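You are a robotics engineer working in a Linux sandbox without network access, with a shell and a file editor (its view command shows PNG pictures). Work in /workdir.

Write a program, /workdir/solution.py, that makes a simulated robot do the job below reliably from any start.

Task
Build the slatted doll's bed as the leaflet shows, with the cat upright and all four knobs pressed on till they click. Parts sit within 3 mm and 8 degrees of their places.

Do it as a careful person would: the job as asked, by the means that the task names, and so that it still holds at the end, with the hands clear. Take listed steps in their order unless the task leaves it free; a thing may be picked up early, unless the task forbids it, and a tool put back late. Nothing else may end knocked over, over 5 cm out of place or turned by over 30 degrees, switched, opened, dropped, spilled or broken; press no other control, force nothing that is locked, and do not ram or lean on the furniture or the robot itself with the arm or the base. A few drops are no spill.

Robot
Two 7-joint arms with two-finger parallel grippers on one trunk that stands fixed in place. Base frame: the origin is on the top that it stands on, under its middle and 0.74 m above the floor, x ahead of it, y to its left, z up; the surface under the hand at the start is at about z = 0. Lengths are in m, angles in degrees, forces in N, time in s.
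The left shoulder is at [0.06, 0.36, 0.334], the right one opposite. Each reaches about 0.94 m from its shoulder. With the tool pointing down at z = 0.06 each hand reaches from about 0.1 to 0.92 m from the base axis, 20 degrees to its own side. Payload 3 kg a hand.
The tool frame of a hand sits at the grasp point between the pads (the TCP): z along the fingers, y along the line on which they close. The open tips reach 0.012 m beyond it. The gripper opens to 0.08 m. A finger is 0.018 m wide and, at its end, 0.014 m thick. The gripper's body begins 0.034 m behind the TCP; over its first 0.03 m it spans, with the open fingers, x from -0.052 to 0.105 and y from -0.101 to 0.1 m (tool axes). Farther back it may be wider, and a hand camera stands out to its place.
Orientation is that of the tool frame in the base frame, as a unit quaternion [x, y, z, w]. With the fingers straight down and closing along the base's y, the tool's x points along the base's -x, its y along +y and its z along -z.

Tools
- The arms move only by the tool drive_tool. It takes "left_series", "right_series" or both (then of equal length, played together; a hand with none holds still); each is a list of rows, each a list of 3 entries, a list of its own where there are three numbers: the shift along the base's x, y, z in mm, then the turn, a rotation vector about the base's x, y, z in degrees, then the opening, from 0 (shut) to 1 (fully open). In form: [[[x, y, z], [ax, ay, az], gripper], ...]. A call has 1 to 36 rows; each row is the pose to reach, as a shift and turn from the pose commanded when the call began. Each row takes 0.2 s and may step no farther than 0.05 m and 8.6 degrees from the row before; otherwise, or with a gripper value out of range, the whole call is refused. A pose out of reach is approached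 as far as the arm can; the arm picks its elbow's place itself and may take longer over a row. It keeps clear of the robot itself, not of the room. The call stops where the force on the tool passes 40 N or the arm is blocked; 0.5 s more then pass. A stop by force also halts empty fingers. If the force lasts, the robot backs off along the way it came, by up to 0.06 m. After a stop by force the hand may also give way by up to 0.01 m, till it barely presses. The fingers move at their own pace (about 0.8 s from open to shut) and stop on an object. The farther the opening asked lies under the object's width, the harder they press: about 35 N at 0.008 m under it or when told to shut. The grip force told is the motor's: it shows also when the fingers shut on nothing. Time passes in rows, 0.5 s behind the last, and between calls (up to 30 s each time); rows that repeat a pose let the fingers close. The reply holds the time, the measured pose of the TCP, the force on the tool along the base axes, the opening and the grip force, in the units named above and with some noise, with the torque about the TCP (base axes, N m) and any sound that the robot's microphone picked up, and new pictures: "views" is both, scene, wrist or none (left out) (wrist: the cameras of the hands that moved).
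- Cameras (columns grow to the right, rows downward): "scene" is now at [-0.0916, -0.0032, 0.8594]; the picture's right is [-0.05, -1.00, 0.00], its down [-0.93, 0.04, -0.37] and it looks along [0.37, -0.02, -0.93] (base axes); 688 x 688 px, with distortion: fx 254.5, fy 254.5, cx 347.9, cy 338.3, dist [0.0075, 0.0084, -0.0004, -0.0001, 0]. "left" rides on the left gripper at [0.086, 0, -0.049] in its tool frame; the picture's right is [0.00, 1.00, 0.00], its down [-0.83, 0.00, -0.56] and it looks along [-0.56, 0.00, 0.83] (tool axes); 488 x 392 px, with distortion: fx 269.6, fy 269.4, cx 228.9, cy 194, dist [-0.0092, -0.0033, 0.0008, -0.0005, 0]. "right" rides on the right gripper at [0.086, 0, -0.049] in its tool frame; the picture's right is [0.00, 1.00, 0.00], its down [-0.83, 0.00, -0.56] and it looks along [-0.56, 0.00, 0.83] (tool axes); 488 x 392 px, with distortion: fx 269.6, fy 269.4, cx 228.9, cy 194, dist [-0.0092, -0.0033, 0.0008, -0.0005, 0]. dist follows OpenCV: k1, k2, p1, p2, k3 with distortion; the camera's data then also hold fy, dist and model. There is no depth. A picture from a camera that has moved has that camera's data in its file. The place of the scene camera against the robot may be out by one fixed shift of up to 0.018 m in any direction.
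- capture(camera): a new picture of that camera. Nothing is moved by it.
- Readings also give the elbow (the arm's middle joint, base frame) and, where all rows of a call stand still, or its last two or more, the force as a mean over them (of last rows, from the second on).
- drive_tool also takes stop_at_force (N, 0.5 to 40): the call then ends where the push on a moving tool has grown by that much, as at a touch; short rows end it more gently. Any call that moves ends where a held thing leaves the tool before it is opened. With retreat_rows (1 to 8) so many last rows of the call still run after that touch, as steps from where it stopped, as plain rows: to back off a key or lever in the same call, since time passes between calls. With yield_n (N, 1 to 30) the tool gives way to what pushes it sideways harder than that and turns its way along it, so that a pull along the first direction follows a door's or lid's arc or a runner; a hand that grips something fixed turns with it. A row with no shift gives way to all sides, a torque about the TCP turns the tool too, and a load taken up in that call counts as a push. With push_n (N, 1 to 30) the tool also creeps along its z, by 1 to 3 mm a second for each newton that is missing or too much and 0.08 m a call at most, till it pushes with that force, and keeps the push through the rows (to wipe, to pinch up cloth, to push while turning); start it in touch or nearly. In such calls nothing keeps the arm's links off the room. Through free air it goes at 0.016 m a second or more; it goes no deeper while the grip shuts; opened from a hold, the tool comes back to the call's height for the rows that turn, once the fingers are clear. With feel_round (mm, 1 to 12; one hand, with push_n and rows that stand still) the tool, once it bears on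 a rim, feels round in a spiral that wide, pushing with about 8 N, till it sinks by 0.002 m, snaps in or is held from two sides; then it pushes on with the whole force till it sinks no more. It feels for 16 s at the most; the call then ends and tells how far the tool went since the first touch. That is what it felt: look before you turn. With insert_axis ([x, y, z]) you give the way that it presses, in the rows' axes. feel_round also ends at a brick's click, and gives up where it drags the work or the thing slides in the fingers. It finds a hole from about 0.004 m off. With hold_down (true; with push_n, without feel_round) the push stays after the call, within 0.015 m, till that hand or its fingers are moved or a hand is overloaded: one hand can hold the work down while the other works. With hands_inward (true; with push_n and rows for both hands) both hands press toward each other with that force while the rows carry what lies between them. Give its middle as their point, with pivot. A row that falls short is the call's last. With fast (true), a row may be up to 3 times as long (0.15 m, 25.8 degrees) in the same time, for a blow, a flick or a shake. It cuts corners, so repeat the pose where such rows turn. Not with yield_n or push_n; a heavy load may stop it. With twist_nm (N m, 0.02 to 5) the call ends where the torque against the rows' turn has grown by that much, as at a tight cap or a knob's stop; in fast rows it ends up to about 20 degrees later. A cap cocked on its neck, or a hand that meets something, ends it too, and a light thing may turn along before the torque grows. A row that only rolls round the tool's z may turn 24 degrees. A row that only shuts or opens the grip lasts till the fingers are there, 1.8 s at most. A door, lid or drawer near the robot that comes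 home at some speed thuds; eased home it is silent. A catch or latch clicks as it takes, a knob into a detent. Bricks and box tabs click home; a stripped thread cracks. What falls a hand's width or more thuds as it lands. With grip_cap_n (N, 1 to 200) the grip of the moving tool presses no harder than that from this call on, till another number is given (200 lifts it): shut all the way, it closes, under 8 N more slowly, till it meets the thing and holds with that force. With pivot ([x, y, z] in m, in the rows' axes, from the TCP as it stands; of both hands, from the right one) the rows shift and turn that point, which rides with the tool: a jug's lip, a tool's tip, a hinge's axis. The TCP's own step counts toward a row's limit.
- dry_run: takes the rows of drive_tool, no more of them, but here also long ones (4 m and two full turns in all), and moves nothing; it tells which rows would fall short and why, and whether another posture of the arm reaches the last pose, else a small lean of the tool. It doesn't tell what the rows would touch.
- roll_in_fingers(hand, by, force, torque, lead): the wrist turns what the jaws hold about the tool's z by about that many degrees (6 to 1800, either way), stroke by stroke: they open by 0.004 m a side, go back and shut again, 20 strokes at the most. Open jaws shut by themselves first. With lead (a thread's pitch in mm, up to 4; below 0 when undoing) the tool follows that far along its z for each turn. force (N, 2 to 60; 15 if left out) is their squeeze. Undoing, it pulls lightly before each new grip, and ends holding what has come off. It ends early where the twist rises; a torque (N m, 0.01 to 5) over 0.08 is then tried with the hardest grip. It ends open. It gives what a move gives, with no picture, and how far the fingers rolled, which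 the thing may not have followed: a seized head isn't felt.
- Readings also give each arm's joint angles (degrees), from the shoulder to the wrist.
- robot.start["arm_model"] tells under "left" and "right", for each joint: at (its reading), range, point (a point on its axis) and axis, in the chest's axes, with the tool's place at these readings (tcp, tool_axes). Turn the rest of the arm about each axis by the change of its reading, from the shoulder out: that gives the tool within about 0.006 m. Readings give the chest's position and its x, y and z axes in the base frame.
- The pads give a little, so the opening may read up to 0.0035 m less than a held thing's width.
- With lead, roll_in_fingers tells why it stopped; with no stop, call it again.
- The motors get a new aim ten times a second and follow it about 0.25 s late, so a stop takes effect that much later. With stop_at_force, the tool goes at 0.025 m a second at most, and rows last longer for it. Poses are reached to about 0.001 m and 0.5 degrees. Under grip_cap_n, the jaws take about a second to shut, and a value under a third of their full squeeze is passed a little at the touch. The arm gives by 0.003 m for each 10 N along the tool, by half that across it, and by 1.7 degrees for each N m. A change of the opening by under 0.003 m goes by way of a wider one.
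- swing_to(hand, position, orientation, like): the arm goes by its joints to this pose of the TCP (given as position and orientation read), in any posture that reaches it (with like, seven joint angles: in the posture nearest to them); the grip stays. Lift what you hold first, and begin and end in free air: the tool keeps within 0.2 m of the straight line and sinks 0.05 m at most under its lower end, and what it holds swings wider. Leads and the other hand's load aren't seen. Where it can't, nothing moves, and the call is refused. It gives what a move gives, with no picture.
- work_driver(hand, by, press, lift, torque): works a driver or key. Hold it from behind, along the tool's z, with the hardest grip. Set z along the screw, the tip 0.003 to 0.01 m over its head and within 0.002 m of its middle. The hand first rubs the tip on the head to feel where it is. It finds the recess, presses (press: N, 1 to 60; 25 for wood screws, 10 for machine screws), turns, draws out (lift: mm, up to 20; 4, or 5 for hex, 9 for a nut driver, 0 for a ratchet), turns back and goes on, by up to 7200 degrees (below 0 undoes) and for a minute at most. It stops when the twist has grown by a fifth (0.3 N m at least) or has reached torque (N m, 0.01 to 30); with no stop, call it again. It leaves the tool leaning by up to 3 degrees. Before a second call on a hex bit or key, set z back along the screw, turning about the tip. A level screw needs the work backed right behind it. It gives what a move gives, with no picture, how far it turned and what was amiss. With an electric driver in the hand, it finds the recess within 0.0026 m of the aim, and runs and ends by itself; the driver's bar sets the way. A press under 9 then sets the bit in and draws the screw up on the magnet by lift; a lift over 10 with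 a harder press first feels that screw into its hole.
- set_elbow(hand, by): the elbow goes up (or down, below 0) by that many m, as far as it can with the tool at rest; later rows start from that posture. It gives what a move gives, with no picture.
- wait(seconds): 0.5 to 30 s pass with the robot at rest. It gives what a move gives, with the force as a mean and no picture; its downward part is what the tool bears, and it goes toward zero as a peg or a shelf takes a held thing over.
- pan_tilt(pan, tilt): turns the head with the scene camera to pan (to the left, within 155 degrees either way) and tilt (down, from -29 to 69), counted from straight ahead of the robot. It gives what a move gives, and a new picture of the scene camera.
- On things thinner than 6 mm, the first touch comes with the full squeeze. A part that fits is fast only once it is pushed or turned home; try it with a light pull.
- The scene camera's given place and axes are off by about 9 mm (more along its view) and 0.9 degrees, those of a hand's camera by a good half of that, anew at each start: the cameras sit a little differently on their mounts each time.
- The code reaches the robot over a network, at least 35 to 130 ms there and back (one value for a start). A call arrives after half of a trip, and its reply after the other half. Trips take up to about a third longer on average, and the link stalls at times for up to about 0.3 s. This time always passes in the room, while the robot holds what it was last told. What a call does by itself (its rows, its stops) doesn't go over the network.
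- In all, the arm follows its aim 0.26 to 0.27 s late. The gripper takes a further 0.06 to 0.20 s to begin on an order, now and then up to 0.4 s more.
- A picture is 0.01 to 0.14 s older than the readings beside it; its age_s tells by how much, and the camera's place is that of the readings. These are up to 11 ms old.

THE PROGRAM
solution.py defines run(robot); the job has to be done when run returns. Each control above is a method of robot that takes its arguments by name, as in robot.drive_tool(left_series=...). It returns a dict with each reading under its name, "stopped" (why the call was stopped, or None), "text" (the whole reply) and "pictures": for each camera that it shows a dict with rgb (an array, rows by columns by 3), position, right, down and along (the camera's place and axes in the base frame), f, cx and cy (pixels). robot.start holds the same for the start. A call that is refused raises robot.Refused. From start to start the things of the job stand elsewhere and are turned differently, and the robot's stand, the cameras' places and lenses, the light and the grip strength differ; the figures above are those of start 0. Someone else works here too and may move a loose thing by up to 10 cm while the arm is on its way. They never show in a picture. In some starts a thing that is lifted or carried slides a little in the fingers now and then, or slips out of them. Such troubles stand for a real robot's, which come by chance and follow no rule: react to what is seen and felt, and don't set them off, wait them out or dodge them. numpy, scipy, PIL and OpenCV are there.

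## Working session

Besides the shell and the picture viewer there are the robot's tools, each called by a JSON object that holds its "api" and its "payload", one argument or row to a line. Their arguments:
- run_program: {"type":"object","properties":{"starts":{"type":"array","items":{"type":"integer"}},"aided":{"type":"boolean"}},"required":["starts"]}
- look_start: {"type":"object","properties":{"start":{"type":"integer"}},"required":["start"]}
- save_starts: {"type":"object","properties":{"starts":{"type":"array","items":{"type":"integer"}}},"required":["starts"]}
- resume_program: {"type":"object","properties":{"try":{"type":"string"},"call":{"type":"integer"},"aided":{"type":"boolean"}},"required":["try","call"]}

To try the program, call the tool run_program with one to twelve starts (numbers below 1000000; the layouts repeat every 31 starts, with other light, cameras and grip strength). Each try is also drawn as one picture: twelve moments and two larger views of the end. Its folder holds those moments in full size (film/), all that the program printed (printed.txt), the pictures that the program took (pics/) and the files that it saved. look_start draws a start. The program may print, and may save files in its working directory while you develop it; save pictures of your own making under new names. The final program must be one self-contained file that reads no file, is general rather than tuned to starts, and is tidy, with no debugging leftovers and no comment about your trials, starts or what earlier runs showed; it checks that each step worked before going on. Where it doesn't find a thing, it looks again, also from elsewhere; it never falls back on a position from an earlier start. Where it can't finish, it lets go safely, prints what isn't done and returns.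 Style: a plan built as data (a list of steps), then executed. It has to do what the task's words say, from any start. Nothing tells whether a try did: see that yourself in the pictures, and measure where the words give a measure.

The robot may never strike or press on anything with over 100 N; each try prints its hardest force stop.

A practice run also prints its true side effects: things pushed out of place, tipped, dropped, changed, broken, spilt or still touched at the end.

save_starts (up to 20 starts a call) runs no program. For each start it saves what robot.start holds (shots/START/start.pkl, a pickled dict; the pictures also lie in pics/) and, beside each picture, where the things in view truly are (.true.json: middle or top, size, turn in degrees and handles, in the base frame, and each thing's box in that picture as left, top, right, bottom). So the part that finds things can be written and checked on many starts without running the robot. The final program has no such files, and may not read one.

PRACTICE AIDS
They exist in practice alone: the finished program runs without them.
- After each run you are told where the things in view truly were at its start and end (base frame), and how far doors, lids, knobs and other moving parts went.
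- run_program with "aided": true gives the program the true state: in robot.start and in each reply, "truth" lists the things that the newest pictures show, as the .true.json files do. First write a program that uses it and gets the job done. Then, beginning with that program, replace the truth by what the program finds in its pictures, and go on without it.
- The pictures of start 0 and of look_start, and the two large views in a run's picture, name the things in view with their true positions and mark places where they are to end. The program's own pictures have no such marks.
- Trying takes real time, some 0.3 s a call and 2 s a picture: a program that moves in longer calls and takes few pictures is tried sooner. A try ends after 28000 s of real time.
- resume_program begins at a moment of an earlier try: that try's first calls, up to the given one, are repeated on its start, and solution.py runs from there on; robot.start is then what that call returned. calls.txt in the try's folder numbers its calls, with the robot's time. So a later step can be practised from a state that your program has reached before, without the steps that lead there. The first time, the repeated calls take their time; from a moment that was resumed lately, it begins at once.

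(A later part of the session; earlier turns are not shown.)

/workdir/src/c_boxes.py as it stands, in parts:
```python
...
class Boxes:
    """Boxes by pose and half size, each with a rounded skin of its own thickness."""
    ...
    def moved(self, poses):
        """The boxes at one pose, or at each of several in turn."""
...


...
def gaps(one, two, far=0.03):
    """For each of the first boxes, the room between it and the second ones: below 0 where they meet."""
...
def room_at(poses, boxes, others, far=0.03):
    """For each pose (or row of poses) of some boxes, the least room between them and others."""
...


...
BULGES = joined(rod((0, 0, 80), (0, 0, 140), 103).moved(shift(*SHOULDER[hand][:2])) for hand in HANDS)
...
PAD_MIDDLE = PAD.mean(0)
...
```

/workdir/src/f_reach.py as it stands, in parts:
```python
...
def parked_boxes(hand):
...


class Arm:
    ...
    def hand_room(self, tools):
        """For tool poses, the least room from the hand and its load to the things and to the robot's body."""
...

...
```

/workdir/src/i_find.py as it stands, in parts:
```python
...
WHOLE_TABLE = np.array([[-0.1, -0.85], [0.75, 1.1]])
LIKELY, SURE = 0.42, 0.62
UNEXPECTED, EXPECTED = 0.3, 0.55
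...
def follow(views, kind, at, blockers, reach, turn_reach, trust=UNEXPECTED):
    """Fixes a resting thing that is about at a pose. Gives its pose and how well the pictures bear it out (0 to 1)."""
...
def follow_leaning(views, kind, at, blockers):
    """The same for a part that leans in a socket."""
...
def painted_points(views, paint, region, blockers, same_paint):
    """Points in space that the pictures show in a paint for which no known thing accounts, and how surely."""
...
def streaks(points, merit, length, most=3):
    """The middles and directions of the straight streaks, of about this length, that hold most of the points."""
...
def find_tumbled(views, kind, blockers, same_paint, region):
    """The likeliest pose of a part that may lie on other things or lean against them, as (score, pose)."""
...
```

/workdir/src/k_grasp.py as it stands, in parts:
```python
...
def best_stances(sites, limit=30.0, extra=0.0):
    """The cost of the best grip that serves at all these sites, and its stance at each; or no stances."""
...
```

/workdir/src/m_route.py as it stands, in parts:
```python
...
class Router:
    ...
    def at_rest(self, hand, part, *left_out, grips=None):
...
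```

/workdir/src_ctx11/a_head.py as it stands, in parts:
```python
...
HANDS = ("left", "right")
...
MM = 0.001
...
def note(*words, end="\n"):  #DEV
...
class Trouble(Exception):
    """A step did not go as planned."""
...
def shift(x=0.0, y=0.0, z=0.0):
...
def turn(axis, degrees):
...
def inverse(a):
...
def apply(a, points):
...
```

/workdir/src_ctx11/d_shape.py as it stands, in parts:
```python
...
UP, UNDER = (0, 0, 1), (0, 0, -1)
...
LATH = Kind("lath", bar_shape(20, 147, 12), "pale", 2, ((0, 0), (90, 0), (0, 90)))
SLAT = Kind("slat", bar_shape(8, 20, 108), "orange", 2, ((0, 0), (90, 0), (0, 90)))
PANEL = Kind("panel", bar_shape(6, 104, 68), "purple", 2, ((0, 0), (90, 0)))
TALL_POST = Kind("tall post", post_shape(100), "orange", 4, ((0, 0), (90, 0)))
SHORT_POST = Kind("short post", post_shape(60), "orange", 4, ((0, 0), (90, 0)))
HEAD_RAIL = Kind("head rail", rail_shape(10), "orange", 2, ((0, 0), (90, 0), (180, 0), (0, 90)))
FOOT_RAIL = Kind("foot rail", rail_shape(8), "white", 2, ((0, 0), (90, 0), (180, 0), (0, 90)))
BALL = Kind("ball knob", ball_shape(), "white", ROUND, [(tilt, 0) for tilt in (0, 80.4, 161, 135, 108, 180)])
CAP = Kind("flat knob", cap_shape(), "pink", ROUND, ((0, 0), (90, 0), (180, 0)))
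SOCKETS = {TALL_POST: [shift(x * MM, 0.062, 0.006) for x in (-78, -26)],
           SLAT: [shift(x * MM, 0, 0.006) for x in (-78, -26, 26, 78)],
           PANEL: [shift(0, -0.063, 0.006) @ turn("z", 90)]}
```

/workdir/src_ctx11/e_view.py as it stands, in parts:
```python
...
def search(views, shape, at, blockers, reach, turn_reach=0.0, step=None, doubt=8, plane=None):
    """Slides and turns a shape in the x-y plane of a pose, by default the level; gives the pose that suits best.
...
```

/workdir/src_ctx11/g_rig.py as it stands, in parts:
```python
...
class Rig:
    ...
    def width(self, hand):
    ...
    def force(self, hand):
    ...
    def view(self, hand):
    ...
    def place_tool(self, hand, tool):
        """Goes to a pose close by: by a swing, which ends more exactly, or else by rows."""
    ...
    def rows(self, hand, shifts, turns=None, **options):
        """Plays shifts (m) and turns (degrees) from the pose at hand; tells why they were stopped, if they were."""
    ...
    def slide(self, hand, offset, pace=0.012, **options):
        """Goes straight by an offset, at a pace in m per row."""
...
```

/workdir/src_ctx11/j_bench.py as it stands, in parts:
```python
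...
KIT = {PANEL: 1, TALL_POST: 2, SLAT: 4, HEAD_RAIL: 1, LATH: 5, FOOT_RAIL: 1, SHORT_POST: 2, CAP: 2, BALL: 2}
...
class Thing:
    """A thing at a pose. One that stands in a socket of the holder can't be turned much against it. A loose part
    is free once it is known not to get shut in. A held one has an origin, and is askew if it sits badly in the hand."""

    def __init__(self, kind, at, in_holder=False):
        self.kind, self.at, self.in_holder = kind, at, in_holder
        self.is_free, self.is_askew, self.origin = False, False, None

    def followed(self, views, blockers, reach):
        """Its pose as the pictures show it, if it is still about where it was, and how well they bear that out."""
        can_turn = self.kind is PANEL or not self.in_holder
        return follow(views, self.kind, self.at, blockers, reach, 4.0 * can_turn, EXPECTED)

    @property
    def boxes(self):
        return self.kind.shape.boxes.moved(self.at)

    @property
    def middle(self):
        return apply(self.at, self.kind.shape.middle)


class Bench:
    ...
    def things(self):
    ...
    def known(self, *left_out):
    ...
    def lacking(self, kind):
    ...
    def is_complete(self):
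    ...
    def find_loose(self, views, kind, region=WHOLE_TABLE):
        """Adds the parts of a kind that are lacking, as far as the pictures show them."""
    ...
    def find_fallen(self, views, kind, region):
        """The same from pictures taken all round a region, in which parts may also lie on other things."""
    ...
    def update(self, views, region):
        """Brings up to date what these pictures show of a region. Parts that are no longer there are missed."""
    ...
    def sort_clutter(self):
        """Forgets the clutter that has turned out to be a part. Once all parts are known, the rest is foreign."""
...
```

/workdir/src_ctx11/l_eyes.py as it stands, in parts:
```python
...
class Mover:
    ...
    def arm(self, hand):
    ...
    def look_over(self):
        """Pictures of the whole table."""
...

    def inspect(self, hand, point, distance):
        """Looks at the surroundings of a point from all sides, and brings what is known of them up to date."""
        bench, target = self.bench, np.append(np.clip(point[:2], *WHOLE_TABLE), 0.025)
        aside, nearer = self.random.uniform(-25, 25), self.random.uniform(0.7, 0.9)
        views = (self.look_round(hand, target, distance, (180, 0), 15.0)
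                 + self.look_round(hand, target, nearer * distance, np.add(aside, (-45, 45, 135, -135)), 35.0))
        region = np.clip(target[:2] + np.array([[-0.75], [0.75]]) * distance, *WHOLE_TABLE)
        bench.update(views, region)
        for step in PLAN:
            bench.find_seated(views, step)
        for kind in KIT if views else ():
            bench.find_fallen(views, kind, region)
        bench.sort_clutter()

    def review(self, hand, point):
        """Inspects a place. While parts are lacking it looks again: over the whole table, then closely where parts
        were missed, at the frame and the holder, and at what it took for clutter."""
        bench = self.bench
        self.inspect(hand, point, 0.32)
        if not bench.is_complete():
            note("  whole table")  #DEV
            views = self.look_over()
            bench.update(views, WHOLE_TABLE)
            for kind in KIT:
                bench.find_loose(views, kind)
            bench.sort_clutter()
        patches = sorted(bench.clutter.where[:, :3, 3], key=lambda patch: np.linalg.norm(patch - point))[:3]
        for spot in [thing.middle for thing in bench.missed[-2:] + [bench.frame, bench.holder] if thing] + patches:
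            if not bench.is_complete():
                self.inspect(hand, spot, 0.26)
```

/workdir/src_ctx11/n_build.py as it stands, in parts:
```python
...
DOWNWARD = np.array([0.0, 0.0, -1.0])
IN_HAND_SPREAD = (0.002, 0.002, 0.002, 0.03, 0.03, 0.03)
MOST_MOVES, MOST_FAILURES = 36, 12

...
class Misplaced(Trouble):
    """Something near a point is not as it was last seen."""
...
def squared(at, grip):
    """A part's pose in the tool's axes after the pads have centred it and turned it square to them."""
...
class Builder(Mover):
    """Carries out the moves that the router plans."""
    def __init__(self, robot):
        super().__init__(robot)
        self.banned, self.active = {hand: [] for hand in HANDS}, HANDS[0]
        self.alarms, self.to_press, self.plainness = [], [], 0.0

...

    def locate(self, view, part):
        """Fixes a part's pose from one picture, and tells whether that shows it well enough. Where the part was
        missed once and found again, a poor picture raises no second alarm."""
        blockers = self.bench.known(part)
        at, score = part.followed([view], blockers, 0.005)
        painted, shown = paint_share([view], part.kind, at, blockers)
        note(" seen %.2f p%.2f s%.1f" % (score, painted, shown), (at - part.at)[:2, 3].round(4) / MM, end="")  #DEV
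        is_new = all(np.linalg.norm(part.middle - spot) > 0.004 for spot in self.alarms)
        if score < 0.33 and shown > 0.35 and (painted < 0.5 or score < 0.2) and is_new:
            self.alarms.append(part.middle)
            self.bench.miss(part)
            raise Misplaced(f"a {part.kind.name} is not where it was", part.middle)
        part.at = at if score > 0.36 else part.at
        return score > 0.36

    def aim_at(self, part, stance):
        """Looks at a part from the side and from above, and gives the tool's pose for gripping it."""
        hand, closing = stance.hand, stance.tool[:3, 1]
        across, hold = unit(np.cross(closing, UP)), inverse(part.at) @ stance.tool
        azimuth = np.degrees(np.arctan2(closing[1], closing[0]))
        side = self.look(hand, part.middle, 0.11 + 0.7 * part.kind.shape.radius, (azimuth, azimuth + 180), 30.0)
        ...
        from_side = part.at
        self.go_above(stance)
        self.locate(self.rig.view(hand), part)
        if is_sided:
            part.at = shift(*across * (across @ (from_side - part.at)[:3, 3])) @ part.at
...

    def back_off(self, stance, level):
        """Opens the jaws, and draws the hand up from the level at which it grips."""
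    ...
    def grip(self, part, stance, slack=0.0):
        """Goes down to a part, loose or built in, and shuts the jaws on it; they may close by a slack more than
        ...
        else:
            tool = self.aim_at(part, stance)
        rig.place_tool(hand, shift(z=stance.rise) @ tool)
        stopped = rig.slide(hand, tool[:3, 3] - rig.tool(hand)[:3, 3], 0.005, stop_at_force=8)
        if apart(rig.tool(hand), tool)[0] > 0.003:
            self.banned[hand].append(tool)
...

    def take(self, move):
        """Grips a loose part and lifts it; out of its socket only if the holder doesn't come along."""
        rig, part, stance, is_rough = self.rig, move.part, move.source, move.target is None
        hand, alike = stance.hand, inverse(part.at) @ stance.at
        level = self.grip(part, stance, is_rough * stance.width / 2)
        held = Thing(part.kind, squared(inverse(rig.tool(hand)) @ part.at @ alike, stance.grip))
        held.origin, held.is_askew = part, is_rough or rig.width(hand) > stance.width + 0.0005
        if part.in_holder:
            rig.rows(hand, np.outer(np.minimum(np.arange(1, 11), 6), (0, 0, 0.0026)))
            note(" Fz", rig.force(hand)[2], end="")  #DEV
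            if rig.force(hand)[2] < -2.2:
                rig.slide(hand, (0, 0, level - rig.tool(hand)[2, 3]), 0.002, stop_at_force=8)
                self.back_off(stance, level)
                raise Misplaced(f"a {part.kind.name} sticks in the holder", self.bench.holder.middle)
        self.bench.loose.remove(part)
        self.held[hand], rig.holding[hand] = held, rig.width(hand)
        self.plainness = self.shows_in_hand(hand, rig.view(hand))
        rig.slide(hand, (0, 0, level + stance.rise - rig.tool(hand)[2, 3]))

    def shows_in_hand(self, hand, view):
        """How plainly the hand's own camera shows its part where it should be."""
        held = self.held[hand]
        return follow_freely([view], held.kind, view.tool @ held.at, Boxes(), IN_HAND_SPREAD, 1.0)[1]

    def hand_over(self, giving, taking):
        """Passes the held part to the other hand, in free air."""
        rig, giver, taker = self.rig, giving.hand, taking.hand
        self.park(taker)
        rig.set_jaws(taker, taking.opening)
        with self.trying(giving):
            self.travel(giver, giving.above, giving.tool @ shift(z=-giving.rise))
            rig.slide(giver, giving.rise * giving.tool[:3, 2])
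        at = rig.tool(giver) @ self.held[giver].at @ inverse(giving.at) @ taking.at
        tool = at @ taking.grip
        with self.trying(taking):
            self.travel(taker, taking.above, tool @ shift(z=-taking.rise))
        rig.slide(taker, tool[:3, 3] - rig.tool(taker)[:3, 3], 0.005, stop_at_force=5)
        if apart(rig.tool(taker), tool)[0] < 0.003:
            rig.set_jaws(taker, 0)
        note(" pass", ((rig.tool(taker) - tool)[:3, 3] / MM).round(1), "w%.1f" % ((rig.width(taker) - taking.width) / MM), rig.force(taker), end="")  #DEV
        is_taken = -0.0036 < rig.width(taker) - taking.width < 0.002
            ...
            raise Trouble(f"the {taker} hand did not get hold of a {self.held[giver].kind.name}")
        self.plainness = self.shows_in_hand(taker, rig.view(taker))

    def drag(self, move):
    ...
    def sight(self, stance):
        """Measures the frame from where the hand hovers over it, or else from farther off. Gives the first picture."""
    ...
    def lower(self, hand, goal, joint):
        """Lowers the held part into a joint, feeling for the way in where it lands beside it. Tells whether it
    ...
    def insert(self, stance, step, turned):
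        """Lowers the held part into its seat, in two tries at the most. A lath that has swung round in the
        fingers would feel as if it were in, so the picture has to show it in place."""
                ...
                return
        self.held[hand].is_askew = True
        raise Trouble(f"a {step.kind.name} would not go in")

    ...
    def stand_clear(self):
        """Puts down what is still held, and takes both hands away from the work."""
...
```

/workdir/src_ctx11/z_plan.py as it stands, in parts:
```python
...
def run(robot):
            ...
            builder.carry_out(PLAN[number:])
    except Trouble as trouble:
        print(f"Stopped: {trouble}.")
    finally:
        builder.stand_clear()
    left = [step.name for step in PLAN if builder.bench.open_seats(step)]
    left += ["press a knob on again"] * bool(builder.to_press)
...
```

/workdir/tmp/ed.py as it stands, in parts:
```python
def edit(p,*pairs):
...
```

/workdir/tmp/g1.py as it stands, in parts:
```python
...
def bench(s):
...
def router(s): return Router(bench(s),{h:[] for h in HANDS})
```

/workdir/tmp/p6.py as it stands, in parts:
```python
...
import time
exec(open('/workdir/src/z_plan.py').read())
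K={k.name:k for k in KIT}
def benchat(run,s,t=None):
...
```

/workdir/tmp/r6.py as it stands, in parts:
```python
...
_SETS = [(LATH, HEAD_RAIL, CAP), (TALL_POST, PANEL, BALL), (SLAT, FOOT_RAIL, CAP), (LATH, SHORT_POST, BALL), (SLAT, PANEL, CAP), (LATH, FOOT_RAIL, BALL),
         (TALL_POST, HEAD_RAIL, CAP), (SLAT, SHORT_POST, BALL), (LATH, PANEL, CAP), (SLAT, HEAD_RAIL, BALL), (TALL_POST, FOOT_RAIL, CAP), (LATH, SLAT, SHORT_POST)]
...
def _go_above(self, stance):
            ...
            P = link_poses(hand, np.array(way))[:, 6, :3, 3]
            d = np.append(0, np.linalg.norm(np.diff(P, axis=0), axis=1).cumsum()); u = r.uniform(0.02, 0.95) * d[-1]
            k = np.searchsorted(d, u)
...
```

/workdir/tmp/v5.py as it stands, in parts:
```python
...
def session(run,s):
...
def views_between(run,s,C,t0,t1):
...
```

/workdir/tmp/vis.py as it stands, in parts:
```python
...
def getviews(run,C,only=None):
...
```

```bash
cd /workdir && python - <<'E'
import glob,re,collections
c=collections.Counter(); bad=[]
for f in sorted(glob.glob('runs/03[047]_start*/log.txt')):
    for line in open(f):
        m=re.match(r'(lath|slat|tall post|short post|panel|head rail|foot rail|ball knob|flat knob) ',line)
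        s=[float(x) for x in re.findall(r'seen (-?[\d.]+) p',line)]
        if m and s:
            c[m[1]]+=1
            if max(s)<0.42: bad.append((f[5:20],line[:170].strip()))
print(c)
for b in bad: print(*b)
E
grep -ho "Fz -\?[0-9.]*" runs/03[047]_start*/log.txt | awk '{print $2}' | sort -n | uniq -c | tr '\n' ';'; cat src/m_meet.py | head -60; cat src/h_calibrate.py | head -20
```

```text
Counter({'lath': 230, 'slat': 137, 'short post': 74, 'tall post': 68, 'flat knob': 58, 'ball knob': 56, 'panel': 34, 'head rail': 32, 'foot rail': 32})
030_start3111/l lath [80.  0.] r 812 c12.8 seen 0.15 p0.20 s0.8 [ 2.9 -3.7]
030_start3111/l lath [80.  0.] l 1252 c7.2 seen 0.23 p0.22 s0.9 [-4.4  5.3]
030_start3111/l lath [80.  0.] l 1690 c22.5 seen 0.33 p0.72 s1.0 [-3.3  5.2] seen 0.29 p0.93 s0.9 [ 5.  -5.2]
030_start3111/l lath [80.  0.] l 1744 c22.5 seen 0.33 p0.73 s1.0 [-3.   4.8] seen 0.22 p0.59 s0.7 [-1.3 -3.5] w-19.8
030_start3111/l lath [80.  0.] l 1798 c19.6 seen 0.34 p0.72 s1.0 [-2.8  5.2] seen 0.36 p0.68 s0.9 [ 4.6 -5.6] w-20.0
034_start9330/l lath [-40.   0.] r 408 c6.7 seen 0.01 p0.02 s1.0 [-5.   0.6]
037_start15823/ slat [-117.  -40.] l 560 c0.5 seen 0.30 p0.69 s0.9 [-3.9 -5.4] seen 0.22 p0.63 s0.9 [-3.5 -3.2]
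037_start15823/ slat [-117.  -40.] l 591 c0.5 seen 0.28 p0.71 s0.9 [-4.4 -1.2] seen 0.14 p0.29 s0.9 [1.  0.2]
037_start15823/ slat [-117.  -14.] l 802 c0.9 seen 0.07 p0.00 s1.0 [-1.6  4.8]
037_start15855/ lath [-40.   0.] l 147 c3.2 seen 0.19 p0.12 s0.7 [-4.1 -1.9]
      2 -1.4;      2 -1.3;      2 -1.1;      5 -1.0;      2 -0.9;      9 -0.8;     11 -0.7;     10 -0.6;     17 -0.5;     13 -0.4;     13 -0.3;     13 -0.2;     13 -0.1;     15 0.0;     17 0.1;     16 0.2;     18 0.3;     16 0.4;      9 0.5;      5 0.6;      5 0.7;      1 0.9;      1 1.0;      1 1.1;      1 1.2;

# ---------------------------------------------------------------- where two hands meet, to turn a part over

DRAWN_BACK = 0.09
MEETING_PLACES = np.array([shift(x, 0, z) @ turn("x", tilt) @ turn("y", swing) for x, z in ((0.4, 0.34), (0.48, 0.42))
                           for tilt in (0, -25, 25) for swing in range(0, 360, 30)])


def varied(site, most=12):
    """The best stances at a site that differ clearly in their grips, as (cost, stance)."""
    tools, extra, found = site.grips.tools, np.zeros(len(site.grips.costs)), []
    while len(found) < most:
        cost, stances = best_stances([site], COST_LIMIT / 2, extra)
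        if not stances:
            break
        grip = stances[0].grip
        is_near = np.linalg.norm(tools[:, :3, 3] - grip[:3, 3], axis=1) < 0.014
        extra[is_near & (tools[:, :3, 2] @ grip[:3, 2] > 0.8) & (np.abs(tools[:, :3, 1] @ grip[:3, 1]) > 0.8)] = np.inf
        found.append((cost, stances[0]))
    return found


def can_meet(one, two, relative):
    """Whether two hands keep clear of each other, shut or open, as either comes up to the part or draws back."""
    backs = np.array([shift(z=back) for back in (0, 0.015, 0.035, 0.06)])
    sweep = np.concatenate([backs @ relative, relative @ np.linalg.inv(backs)])
    tips = [finger_boxes(stance.width) + finger_boxes(stance.width + 2 * FINGER_GAPS[0]) for stance in (one, two)]
    palm = (PALM + WRIST).grown(0.007)
    return room_at(sweep, tips[1] + palm, tips[0] + palm).min() > 0.002


def meeting(obstacles, banned, kind, one, two, relative):
    """The easiest stances in free air for two hands with the grips of these stances, the second at a pose in the
    axes of the first; and their strain."""
    own = {one.hand: np.eye(4), two.hand: relative}
    across = unit(own["right"][:3, 2] - own["left"][:3, 2])
    ahead = unit(np.cross(own["right"][:3, 2] + own["left"][:3, 2] + (0.001, 0, 0), across))
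    poses = MEETING_PLACES @ pose(axes=[ahead, across, np.cross(ahead, across)]) @ shift(*-relative[:3, 3] / 2)
    costs = np.array([sum(strain(postures(hand, at @ own[hand], 6.0)).min(initial=np.inf) for hand in HANDS) for at in poses])
    for k in np.argsort(costs)[:min(10, (costs < COST_LIMIT).sum())]:
        other, stances = parked_boxes(two.hand), []
        for stance in (one, two):
            tool, opening = poses[k] @ own[stance.hand], min(0.08, stance.width + 2 * FINGER_GAPS[0])
            arm = Arm(stance.hand, obstacles, other, opening, kind.shape.boxes.moved(inverse(stance.grip)))
            joints = arm.posture(tool, limit=22.0)[0]
            column = None if joints is None else arm.column(tool, joints, -DRAWN_BACK * tool[:3, 2])
            if column is None or arm.hand_room(tool)[0][0] < 0.025 or is_banned(tool, banned[stance.hand]):
                break
            stances.append(Stance(stance.hand, tool @ inverse(stance.grip), tool, stance.grip, stance.width, 0.0,
                                  opening, column[-1], DRAWN_BACK))
            other = arm_boxes(stance.hand, joints)
        if len(stances) == 2:
            return costs[k], stances
    return np.inf, None


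# ---------------------------------------------------------------- calibrating the cameras on the bed frame

MOUNT_SPREAD = [0.003, 0.003, 0.006, 0.007, 0.007, 0.007]
LEVEL_SPREAD = [0.004, 0.004, 0.05]


def on_level(at, values):
    """A pose slid over the level by two values and turned about its own upright by a third."""
    return shift(*values[:2]) @ pose(at[:3, 3], axes_about(2, values[2]) @ at[:3, :3])


def sight_frame(view, frame, blockers):
    """Where the frame seems to be in one picture, for a camera that may sit a centimetre off; and how sure that is."""
    away, score = unit(frame[:3, 3] - view.camera[:3, 3]), 0.0
    for depths, reach, turn_reach in ((np.arange(-3, 4) * 0.007, 0.02, 2.0), (np.arange(-2, 3) * 0.002, 0.003, 0.6)):
        frame, score = max((search([view], FRAME.shape, shift(*away * depth) @ frame, blockers, reach, turn_reach)
                            for depth in depths), key=lambda found: found[1])
    return frame, score
```

```bash
cd /workdir && cat tmp/ed.py && python - <<'E'
import sys
sys.path.insert(0,'tmp'); from ed import edit
edit('j_bench.py',
('''        return follow(views, self.kind, self.at, blockers, reach, 4.0 * can_turn, EXPECTED)
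''','''        at, score = follow(views, self.kind, self.at, blockers, reach, 4.0 * can_turn, EXPECTED)
        if self.in_holder and score < SURE and len(views) > 2:
            leaning, better = follow_leaning(views, self.kind, self.at, blockers)
            note("  leaning?", self.kind.name, "%.2f %.2f" % (score, better), np.degrees(leaning[2, :2]).round(1))  #DEV
            if better > score + 0.1 and leaning[:3, 2] @ self.at[:3, 2] < np.cos(np.radians(4)):
                return leaning, better
        return at, score
'''),
('''    @property
    def middle(self):
        return apply(self.at, self.kind.shape.middle)
''','''    @property
    def middle(self):
        return apply(self.at, self.kind.shape.middle)

    @property
    def way_up(self):
        """The shift for each metre of height by which it is lifted: along its length if it leans in a socket."""
        return self.at[:3, 2] / self.at[2, 2] if self.kind in SOCKETS and self.at[2, 2] > 0.95 else np.array(UP)
'''))
edit('n_build.py',
('''IN_HAND_SPREAD = (0.002, 0.002, 0.002, 0.03, 0.03, 0.03)
''','''HEAVIEST_PART = 2.2
'''),
('''self.alarms, self.to_press, self.plainness = [], [], 0.0''','''self.alarms, self.to_press = [], []'''),
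('''    def locate(self, view, part):
''','''    def locate(self, view, part, is_doubted=False):
'''),
('''(painted < 0.5 or score < 0.2) and is_new:''','''(painted < 0.5 or score < 0.2 or is_doubted) and is_new:'''),
('''        self.locate(self.rig.view(hand), part)
''','''        self.locate(self.rig.view(hand), part, is_doubted=not is_sided)
'''),
('''        rig.place_tool(hand, shift(z=stance.rise) @ tool)
        stopped = rig.slide(hand, tool[:3, 3] - rig.tool(hand)[:3, 3], 0.005, stop_at_force=8)
''','''        rig.place_tool(hand, shift(*stance.rise * part.way_up) @ tool)
        stopped = rig.slide(hand, tool[:3, 3] - rig.tool(hand)[:3, 3], 0.005, stop_at_force=8)
'''),
(('''    def take(self, move):''','''    def hand_over(self'''),
'''    def take(self, move):
        """Grips a loose part and lifts it, but puts it back if something heavier comes along."""
        rig, part, stance, is_rough = self.rig, move.part, move.source, move.target is None
        hand, alike = stance.hand, inverse(part.at) @ stance.at
        level = self.grip(part, stance, is_rough * stance.width / 2)
        held = Thing(part.kind, squared(inverse(rig.tool(hand)) @ part.at @ alike, stance.grip))
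        held.origin, held.is_askew = part, is_rough or rig.width(hand) > stance.width + 0.0005
        self.bench.loose.remove(part)
        self.held[hand], rig.holding[hand] = held, rig.width(hand)
        self.draw_out(hand)
        rig.rows(hand, np.outer(np.minimum(np.arange(1, 11), 6), 0.0026 * part.way_up))
        note(" Fz", rig.force(hand)[2], end="")  #DEV
        if rig.force(hand)[2] < -HEAVIEST_PART:
            rig.slide(hand, (level - rig.tool(hand)[2, 3]) * part.way_up, 0.002, stop_at_force=8)
            self.held[hand] = None
            self.bench.loose.append(part)
            self.back_off(stance, level)
            raise Misplaced(f"a {part.kind.name} is stuck in something", part.middle)
        rig.slide(hand, (0, 0, level + stance.rise - rig.tool(hand)[2, 3]))
        if self.has_swung(hand, rig.view(hand)):
            held.is_askew = True

    def draw_out(self, hand):
        """Slides the held part, just off the table, out from under an arm's base where that overhangs it."""
        tool, load, steps = self.rig.tool(hand), self.load(hand), np.arange(0, 0.061, 0.005)
        if gaps(load.moved(shift(z=0.08) @ tool), BULGES).min() < 0.004:
            offsets = np.array([apply(turn("z", angle), (step, 0, 0.004)) for angle in range(0, 360, 20) for step in steps])
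            tools = np.array([shift(*offset) @ tool for offset in offsets])
            room = np.minimum(*self.arm(hand).hand_room(tools)).reshape(-1, len(steps))
            is_free = np.minimum.accumulate(room, 1) > min(room[0, 0], 0.004) - 0.001
            above = room_at(shift(z=0.08) @ tools, load, BULGES).reshape(room.shape)
            offset = offsets[np.where(is_free, np.minimum(above, 0.008) - steps / 20, -1).argmax()]
            note(" out", (offset / MM).round(), "%.0f" % (above[0, 0] / MM), end="")  #DEV
            self.rig.rows(hand, [offset * UP] + [offset * (share, share, 1) for share in (0.25, 0.5, 0.75, 1, 1)], stop_at_force=8)

    def has_swung(self, hand, view):
        """Whether the hand's own camera shows that a held lath has swung round between the pads; if so, its pose
        in the hand is put right. Such a lath would feel as if it were in its seat."""
        held, angles = self.held[hand], np.arange(-80, 81, 4)
        if held.kind is not LATH:
            return False
        poses = [shift(*PAD_MIDDLE) @ turn("y", angle) @ shift(*-PAD_MIDDLE) @ held.at for angle in angles]
        plane = view.tool @ shift(*PAD_MIDDLE) @ turn("x", 90)
        scores = np.array([search([view], LATH.shape, view.tool @ at, Boxes(), 0.0015, step=0.00075, doubt=20, plane=plane)[1]
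                           for at in poses])
        note(" swing %d %.2f/%.2f" % (angles[scores.argmax()], scores.max(), scores[np.abs(angles) < 8].max()), end="")  #DEV
        if scores.max() < max(0.15, 1.3 * scores[np.abs(angles) < 8].max()):
            return False
        held.at = poses[scores.argmax()]
        return True

'''),
('''        self.plainness = self.shows_in_hand(taker, rig.view(taker))
''',''),
(('''        """Lowers the held part into its seat, in two tries at the most.''','''        self.held[hand].is_askew = True
        raise Trouble(f"a {step.kind.name} would not go in")'''),
'''        """Lowers the held part into its seat, in two tries at the most."""
        hand = stance.hand
        for _ in range(2):
            if self.has_swung(hand, self.sight(stance)):
                break
            if self.lower(hand, self.bench.frame.at @ turned, step.joint):
                return
'''))
E
sed -n '/def take(self/,/def hand_over/p;/def insert/,/def heed/p' src/n_build.py
```

```text
def edit(p,*pairs):
    p='/workdir/src/'+p; s=open(p).read()
    for a,b in pairs:
        if isinstance(a,tuple):
            i=s.index(a[0]); j=s.index(a[1],i) if a[1] else len(s); s=s[:i]+b+s[j:]
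        else:
            assert s.count(a)==1,(p,a,s.count(a)); s=s.replace(a,b)
    open(p,'w').write(s)
    def take(self, move):
        """Grips a loose part and lifts it, but puts it back if something heavier comes along."""
        rig, part, stance, is_rough = self.rig, move.part, move.source, move.target is None
        hand, alike = stance.hand, inverse(part.at) @ stance.at
        level = self.grip(part, stance, is_rough * stance.width / 2)
        held = Thing(part.kind, squared(inverse(rig.tool(hand)) @ part.at @ alike, stance.grip))
        held.origin, held.is_askew = part, is_rough or rig.width(hand) > stance.width + 0.0005
        self.bench.loose.remove(part)
        self.held[hand], rig.holding[hand] = held, rig.width(hand)
        self.draw_out(hand)
        rig.rows(hand, np.outer(np.minimum(np.arange(1, 11), 6), 0.0026 * part.way_up))
        note(" Fz", rig.force(hand)[2], end="")  #DEV
        if rig.force(hand)[2] < -HEAVIEST_PART:
            rig.slide(hand, (level - rig.tool(hand)[2, 3]) * part.way_up, 0.002, stop_at_force=8)
            self.held[hand] = None
            self.bench.loose.append(part)
            self.back_off(stance, level)
            raise Misplaced(f"a {part.kind.name} is stuck in something", part.middle)
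        rig.slide(hand, (0, 0, level + stance.rise - rig.tool(hand)[2, 3]))
        if self.has_swung(hand, rig.view(hand)):
            held.is_askew = True

    def draw_out(self, hand):
        """Slides the held part, just off the table, out from under an arm's base where that overhangs it."""
        tool, load, steps = self.rig.tool(hand), self.load(hand), np.arange(0, 0.061, 0.005)
        if gaps(load.moved(shift(z=0.08) @ tool), BULGES).min() < 0.004:
            offsets = np.array([apply(turn("z", angle), (step, 0, 0.004)) for angle in range(0, 360, 20) for step in steps])
            tools = np.array([shift(*offset) @ tool for offset in offsets])
            room = np.minimum(*self.arm(hand).hand_room(tools)).reshape(-1, len(steps))
            is_free = np.minimum.accumulate(room, 1) > min(room[0, 0], 0.004) - 0.001
            above = room_at(shift(z=0.08) @ tools, load, BULGES).reshape(room.shape)
            offset = offsets[np.where(is_free, np.minimum(above, 0.008) - steps / 20, -1).argmax()]
            note(" out", (offset / MM).round(), "%.0f" % (above[0, 0] / MM), end="")  #DEV
            self.rig.rows(hand, [offset * UP] + [offset * (share, share, 1) for share in (0.25, 0.5, 0.75, 1, 1)], stop_at_force=8)

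    def has_swung(self, hand, view):
        """Whether the hand's own camera shows that a held lath has swung round between the pads; if so, its pose
        in the hand is put right. Such a lath would feel as if it were in its seat."""
        held, angles = self.held[hand], np.arange(-80, 81, 4)
        if held.kind is not LATH:
            return False
        poses = [shift(*PAD_MIDDLE) @ turn("y", angle) @ shift(*-PAD_MIDDLE) @ held.at for angle in angles]
        plane = view.tool @ shift(*PAD_MIDDLE) @ turn("x", 90)
        scores = np.array([search([view], LATH.shape, view.tool @ at, Boxes(), 0.0015, step=0.00075, doubt=20, plane=plane)[1]
                           for at in poses])
        note(" swing %d %.2f/%.2f" % (angles[scores.argmax()], scores.max(), scores[np.abs(angles) < 8].max()), end="")  #DEV
        if scores.max() < max(0.15, 1.3 * scores[np.abs(angles) < 8].max()):
            return False
        held.at = poses[scores.argmax()]
        return True

    def hand_over(self, giving, taking):
    def insert(self, stance, step, turned):
        """Lowers the held part into its seat, in two tries at the most."""
        hand = stance.hand
        for _ in range(2):
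            if self.has_swung(hand, self.sight(stance)):
                break
            if self.lower(hand, self.bench.frame.at @ turned, step.joint):
                return
        self.held[hand].is_askew = True
        raise Trouble(f"a {step.kind.name} would not go in")

    def heed_pops(self):
```

```bash
cd /workdir/tmp && export OMP_NUM_THREADS=1 OPENBLAS_NUM_THREADS=1 && (timeout 560 python g3.py 1 5 6 12 14 17 > g3a.txt 2>&1 & timeout 560 python g3.py 18 21 22 23 30 2 > g3b.txt 2>&1; wait); cat g3a.txt g3b.txt
```

```text
1  | l5c l7 r1 l2 l3 | r0 r0 | r2 r0 r0 r1 | r18/45,45 | l1 l7/45,45 | r3 | l0 | l0 l1 | l0 l0 t 32
5  | l3c r6 l1 r6c l8 | r0 r1 | r0 r0 r0 r1 | l1 | l1 r8/30,60 | r5 | l4 | l0 r1 | l0 l1 t 30
6  | r7 l8 l3 l9c R:lath:r20 r9 | r0 r0 | r1 r0 l1 r1 | l1 | l1 r1 | l2 | r5 | r0 r1 | l1 l1 t 36
12  | l13 l9 l16 DRAG[lath [ -4. -25.] by lath l lean0 c12] l11c DRAG[frame [ 10. -59.] by lath l lean0 c20] [NFW0][NFW1]r16 DRAG[lath [113. -41.] by lath r lean28 c13] r5 | l1 l3 | l1 l1 l4 l3 | l3 | l4 l13/45,45 | l6 | r1 | l0 l3 | l3 DRAG[flat knob [ 13. -22.] by flat knob l lean28 c18] R:flat:l12 r5 t 181
14  | l3c l3c r4 l5 l9c | r0 r0 | r0 r0 r0 r0 | r3 | l0 r3 | r1 | r1 | r0 l0 | l1 r2 t 34
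17  | S:shor:r4 l7 l9c r1 l2 r5 | l0 l4 | r1 l2 l3 l4 | r1c | l0 l15/45,45 | r5 | r0 | l0 r0 | l1 l2 t 44
18  | l2 l3c l1 l3 l8c | r1 l2 | r0 r0 r1 l3 | r0 | r1 l18c | l13/45,45 | r1 | r0 l0 | l0 l1 t 27
21  | r5 r1 r2 r2 l9 | l0 l5 | l1 l1 l3 l4 | l2 | l9 r11 | l1 | R:foot:l23c r0 | l0 r13 | r0 l3 t 51
22  | l9c l10c l1 r17c r2 | r0 r0 | r3 r0 r1 r1 | l0 | l0 l3 | r4 | l4 | l0 r0 | l1 l1 t 37
23  | l3c r14 l3 r14c l6 | r0 l1 | l0 r0 l1 r1 | r2 | l1 r3 | l4 | r5 | r0 l0 | l0 l3 t 34
30  | l3c l3 l1 l4c DRAG[lath [12.  0.] by lath r lean45 c7] r5 | r0 l1 | r0 r3 r0 r0 | r0 | r0 l11 | r4 | l0 | r1 r8 | r2 l2 t 45
2  | l3c l6c l1 l3 r9 | r0 r0 | r0 r0 r0 r0 | r1 | r2 DRAG[short post [ 9. 49.] by short post r lean30 c17] l14/45,45 | r1 | r2 | r0 l0 | l1 l2 t 46
```

```bash
cd /workdir/tmp && cat > q1.py <<'E'
from g1 import *
class FR:
    def __init__(s,tool,w): s.t,s.w=tool,w
    def tool(s,h): return s.t
    def width(s,h): return s.w
    def boxes(s,h): return parked_boxes(h)
    def rows(s,h,rows,**k): s.last=rows[-1]
note=lambda *a,**k: print(*a,**k)
for s in range(31):
    R=router(s); B=R.bench
    for p in list(B.loose):
        if gaps(p.boxes.moved(shift(z=.08)),BULGES).min()<0.004:
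            f=[best_stances([R.at_rest(h,p)],40) for h in HANDS]; c,st=min(f,key=lambda x:x[0])
            print(s,p.kind.name,p.middle[:2].round(2)*1e3,end=' ')
            if not st: print('no stance'); continue
            st=st[0]; b=Builder.__new__(Builder); b.rig=FR(st.tool,st.width); b.bench=copy.copy(B); b.bench.loose=[q for q in B.loose if q is not p]
            b.held={h:None for h in HANDS}; b.held[st.hand]=Thing(p.kind,inverse(st.grip))
            b.draw_out(st.hand); print(' ->%.0f'%(gaps(p.boxes.moved(shift(*b.rig.last)@shift(z=.08)),BULGES).min()*1e3))
E
OMP_NUM_THREADS=1 python q1.py; cat > q2.py <<'E'
from p6 import *
d,C=session(37,15721); getviews((37,15721),C,lambda i,n:i<60)
B,step=benchat(37,15721,1300)
V=views_between(37,15721,C,1210,1345); print(len(V),[(k.name,B.lacking(k)) for k in KIT if B.lacking(k)])
note=lambda *a,**k: print(*a,**k)
c=np.array([.389,-.116]); region=c+np.array([[-.24],[.24]])
bl=B.known()+B.foreign
sp=B.known(*(t for t in B.things() if t.kind.paint!='white'))
for vs in (V[:6],V[-6:]):
  t=time.time(); s,a=find_tumbled(vs,BALL,bl,sp,region); print(s,None if a is None else (apply(a,BALL.shape.middle),a[2,:3]),time.time()-t)
E
OMP_NUM_THREADS=1 python q2.py
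```

```text
0 lath [ 150. -210.]  ->8
1 lath [ 130. -250.]  ->9
4 lath [  80. -190.]  ->8
5 lath [ 230. -370.]  ->12
6 lath [  50. -210.]  ->9
12 lath [ 80. 520.]  ->10
12 lath [ 20. 200.]  ->9
14 lath [ 200. -320.]  ->12
17 lath [ 150. -240.]  ->9
18 lath [ 200. -290.]  ->8
21 lath [ 80. 220.]  ->11
22 lath [  40. -190.]  ->10
23 lath [ 190. -430.]  ->9
27 lath [150. 210.]  ->9
28 lath [ 150. -210.]  ->8
30 lath [ 220. -350.]  ->9
28 []
0.0 None 0.2656419277191162
0.0 None 0.25852155685424805
```

```bash
cd /workdir/tmp && grep -n "ball" ../runs/037_start15721/log.txt | cut -c1-220 | head -30; ls ../runs/037_start15721/ | tr '\n' ' '; cat > q2.py <<'E'
from p6 import *
d,C=session(37,15721); getviews((37,15721),C,lambda i,n:i<60)
B,step=benchat(37,15721,1300)
V=views_between(37,15721,C,1210,1345); print([round(v.r['t']) for v in V])
c=np.array([.389,-.116]); region=c+np.array([[-.24],[.24]])
bl=B.known()+B.foreign
sp=B.known(*(t for t in B.things() if t.kind.paint!='white'))
for vs in (V[:6],V[6:17],V[-11:-5],V[-6:]):
  P,M=painted_points(vs,'white',region,bl,sp); print(len(P),[(m.round(3),w.round(2)) for m,w in streaks(P,M,.034)])
  t=time.time(); s,a=find_tumbled(vs,BALL,bl,sp,region); print(s,None if a is None else (apply(a,BALL.shape.middle),a[2,:3]),time.time()-t)
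E
OMP_NUM_THREADS=1 python q2.py
```

```text
72:ball knob [-117.   72.] r 1146 c0.0 seen 0.59 p0.83 s1.0 [ 0.8 -0.5] seen 0.68 p0.82 s1.0 [-0.   0.2] w-2.7  | frame 0.86 [ 0.2 -0.1] 0.02 hand 0.68/0.61 > [0.6 0.3 0.2] ['snap']
73:ball knob [-117.  -72.] l 1185 c0.7 seen 0.54 p0.65 s1.0 [ 0.4 -0. ] seen 0.65 p0.41 s1.0 [ 0.2 -0.4] w-2.1  LETGO
75:  fallen ball knob [0.] 
77:  fallen ball knob [0.13 0.22] (array([ 0.393, -0.113,  0.06 ]), array([-0.93,  0.01,  0.36]))
78:  fallen ball knob [0.] 
80: ! Misplaced('a ball knob is nowhere to be seen') 1341.6 [0.341 0.34  0.139]
81:  fallen ball knob [0.19 0.27] (array([ 0.385, -0.112,  0.06 ]), array([-0.94,  0.01,  0.34]))
83:  fallen ball knob [0.18 0.23] (array([ 0.385, -0.112,  0.06 ]), array([-0.96,  0.01,  0.29]))
84:  fallen ball knob [0.] 
86: ! Misplaced('a ball knob is nowhere to be seen') 1474.9 [0.347 0.323 0.138]
87:  fallen ball knob [0.06 0.  ] (array([ 0.44 , -0.187,  0.016]), array([-0.71,  0.  , -0.71]))
89:  fallen ball knob [0.11 0.23] (array([ 0.393, -0.112,  0.062]), array([-0.98,  0.01, -0.21]))
90:  fallen ball knob [0.] 
92: ! Misplaced('a ball knob is nowhere to be seen') 1596.0 [0.344 0.318 0.135]
93:  fallen ball knob [0.04 0.  ] (array([ 0.437, -0.175,  0.012]), array([-0.99,  0.  ,  0.17]))
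95:  fallen ball knob [0.08 0.  ] (array([ 0.441, -0.171,  0.014]), array([-0.95,  0.  , -0.31]))
96:  fallen ball knob [0.] 
98: ! Misplaced('a ball knob is nowhere to be seen') 1723.1 [0.329 0.323 0.128]
99:  fallen ball knob [0.18 0.  ] (array([ 0.45 , -0.256,  0.014]), array([-0.95,  0.  , -0.31]))
101:  fallen ball knob [0.] 
102:  fallen ball knob [0.19 0.  ] (array([0.424, 0.121, 0.014]), array([-0.95,  0.  , -0.31]))
104: ! Misplaced('a ball knob is nowhere to be seen') 1854.3 [0.336 0.361 0.144]
105:  fallen ball knob [0.] 
107:  fallen ball knob [0.08 0.  ] (array([ 0.44 , -0.182,  0.017]), array([-0.33,  0.  , -0.95]))
108:  fallen ball knob [0.] 
110: ! Misplaced('a ball knob is nowhere to be seen') 1976.7 [0.343 0.307 0.132]
111:  fallen ball knob [0.15 0.  ] (array([ 0.415, -0.296,  0.014]), array([-0.95,  0.  , -0.31]))
113:  fallen ball knob [0.1 0. ] (array([ 0.433, -0.185,  0.016]), array([-0.71,  0.  , -0.71]))
114:  fallen ball knob [0.] 
116: ! Misplaced('a ball knob is nowhere to be seen') 2099.8 [0.34  0.346 0.14 ]
bench0222.pkl bench0268.pkl bench0303.pkl bench0334.pkl bench0372.pkl bench0401.pkl bench0434.pkl bench0468.pkl bench0516.pkl bench0554.pkl bench0586.pkl bench0638.pkl bench0695.pkl bench0741.pkl bench0762.pkl bench0835.pkl bench0865.pkl bench0967.pkl bench1000.pkl bench1039.pkl bench1102.pkl bench1146.pkl bench1185.pkl bench1341.pkl bench1474.pkl bench1596.pkl bench1723.pkl bench1854.pkl bench1976.pkl bench2099.pkl bench2232.pkl bench2367.pkl bench2495.pkl bench2629.pkl bench2764.pkl calls.txt film film.png log.pkl log.txt pics printed.txt solution.py stock.pkl [1216, 1221, 1223, 1224, 1232, 1238, 1240, 1243, 1247, 1249, 1256, 1264, 1266, 1271, 1273, 1275, 1289, 1295, 1296, 1302, 1311, 1315, 1323, 1328, 1331, 1336, 1340, 1342]
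8 []
0.0 None 0.23736834526062012
78 [(array([ 0.393, -0.112,  0.066]), array([ 0.11,  0.44, -0.89]))]
0.7330317966003876 (array([ 0.389, -0.115,  0.063]), array([-0.907,  0.028, -0.42 ])) 2.581437826156616
25 [(array([ 0.392, -0.114,  0.07 ]), array([ 0.01, -1.  ,  0.02]))]
0.36845750740311983 (array([ 0.389, -0.116,  0.063]), array([-0.883, -0.015, -0.469])) 2.9698007106781006
0 []
0.0 None 0.23906612396240234
```

```bash
cd /workdir/tmp && sed -i 's/for vs in (V\[:6\].*/for vs in (V[6:16],V[16:22],V[:22],*[W[i:i+6] for W in [views_between(37,15721,C,1343,1600)] for i in (0,16,28,44)]):/' q2.py && OMP_NUM_THREADS=1 python q2.py
```

```text
[1216, 1221, 1223, 1224, 1232, 1238, 1240, 1243, 1247, 1249, 1256, 1264, 1266, 1271, 1273, 1275, 1289, 1295, 1296, 1302, 1311, 1315, 1323, 1328, 1331, 1336, 1340, 1342]
70 [(array([ 0.392, -0.114,  0.069]), array([ 0.15,  0.43, -0.89]))]
0.7663772238053445 (array([ 0.389, -0.115,  0.063]), array([-0.896, -0.   , -0.444])) 2.0691304206848145
24 [(array([ 0.393, -0.115,  0.07 ]), array([ 0.19, -0.98, -0.07]))]
0.44886962971551986 (array([ 0.389, -0.116,  0.063]), array([-0.888, -0.007, -0.459])) 3.3724751472473145
43 [(array([ 0.394, -0.113,  0.068]), array([ 0.09,  0.92, -0.39]))]
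0.5551536450672758 (array([ 0.389, -0.116,  0.063]), array([-0.892, -0.01 , -0.453])) 4.105510711669922
23 [(array([ 0.394, -0.117,  0.07 ]), array([ 0.63,  0.26, -0.73]))]
0.4441540296851614 (array([ 0.389, -0.116,  0.063]), array([-0.892,  0.008, -0.451])) 3.0917587280273438
34 [(array([ 0.395, -0.114,  0.067]), array([ 0.11,  0.97, -0.2 ])), (array([ 0.329, -0.241,  0.13 ]), array([-0.27,  0.91,  0.3 ]))]
0.39026109656160024 (array([ 0.389, -0.116,  0.063]), array([-0.874,  0.119, -0.472])) 4.121151447296143
14 []
0.0 None 0.257861852645874
12 []
0.0 None 0.2653071880340576
```

```bash
cd /workdir && python - <<'E'
import sys
sys.path.insert(0,'tmp'); from ed import edit
edit('l_eyes.py',
('''    def inspect(self, hand, point, distance):
        """Looks at the surroundings of a point from all sides, and brings what is known of them up to date."""
''','''    def inspect(self, hand, point, distance, overview=()):
        """Looks at the surroundings of a point from all sides, and brings what is known of them up to date."""
'''),
('''bench.find_fallen(views, kind, region)''','''bench.find_fallen([*views, *overview], kind, region)'''),
(('''        self.inspect(hand, point, 0.32)
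''',None),'''        self.inspect(hand, point, 0.32)
        if bench.is_complete():
            return
        note("  whole table")  #DEV
        overview = self.look_over()
        bench.update(overview, WHOLE_TABLE)
        for kind in KIT:
            bench.find_loose(overview, kind)
        bench.sort_clutter()
        patches = sorted(bench.clutter.where[:, :3, 3], key=lambda patch: np.linalg.norm(patch - point))[:3]
        for spot in [thing.middle for thing in bench.missed[-2:] + [bench.frame, bench.holder] if thing] + patches:
            if not bench.is_complete():
                self.inspect(hand, spot, 0.26, overview)
'''))
edit('z_plan.py',('''    except Trouble as trouble:
        print(f"Stopped: {trouble}.")
    finally:
        builder.stand_clear()
''','''    except Exception as trouble:
        note(__import__("traceback").format_exc())  #DEV
        print(f"Stopped: {trouble}.")
    builder.stand_clear()
'''))
s=open('tmp/r6.py').read()
i=s.index('_SETS ='); j=s.index('_go =')
s=s[:i]+'''_SETS = [(SLAT, CAP), (PANEL, LATH), (TALL_POST, FOOT_RAIL), (SLAT, BALL), (PANEL, SHORT_POST), (SLAT, HEAD_RAIL),
         (TALL_POST, LATH), (SLAT, SHORT_POST), (PANEL, BALL), (SLAT, LATH), (TALL_POST, CAP), (SLAT, FOOT_RAIL)]
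_KINDS = _SETS[(_S // 31) % 12]
'''+s[j:]
s=s.replace("u = r.uniform(0.02, 0.95) * d[-1]","u = r.uniform(0.005, 0.12 if held.kind in SOCKETS else 0.5) * d[-1]")
open('tmp/r7.py','w').write(s)
print([31*(528+k)+l for k,l in enumerate((1,5,6,12,14,17,18,21,22,23,30,27))], [(528+k)%12 for k in range(12)])
E
./build.sh dev tmp/r7.py
```

```text
[16369, 16404, 16436, 16473, 16506, 16540, 16572, 16606, 16638, 16670, 16708, 16736] [0, 1, 2, 3, 4, 5, 6, 7, 8, 9, 10, 11]
2800 solution.py
```

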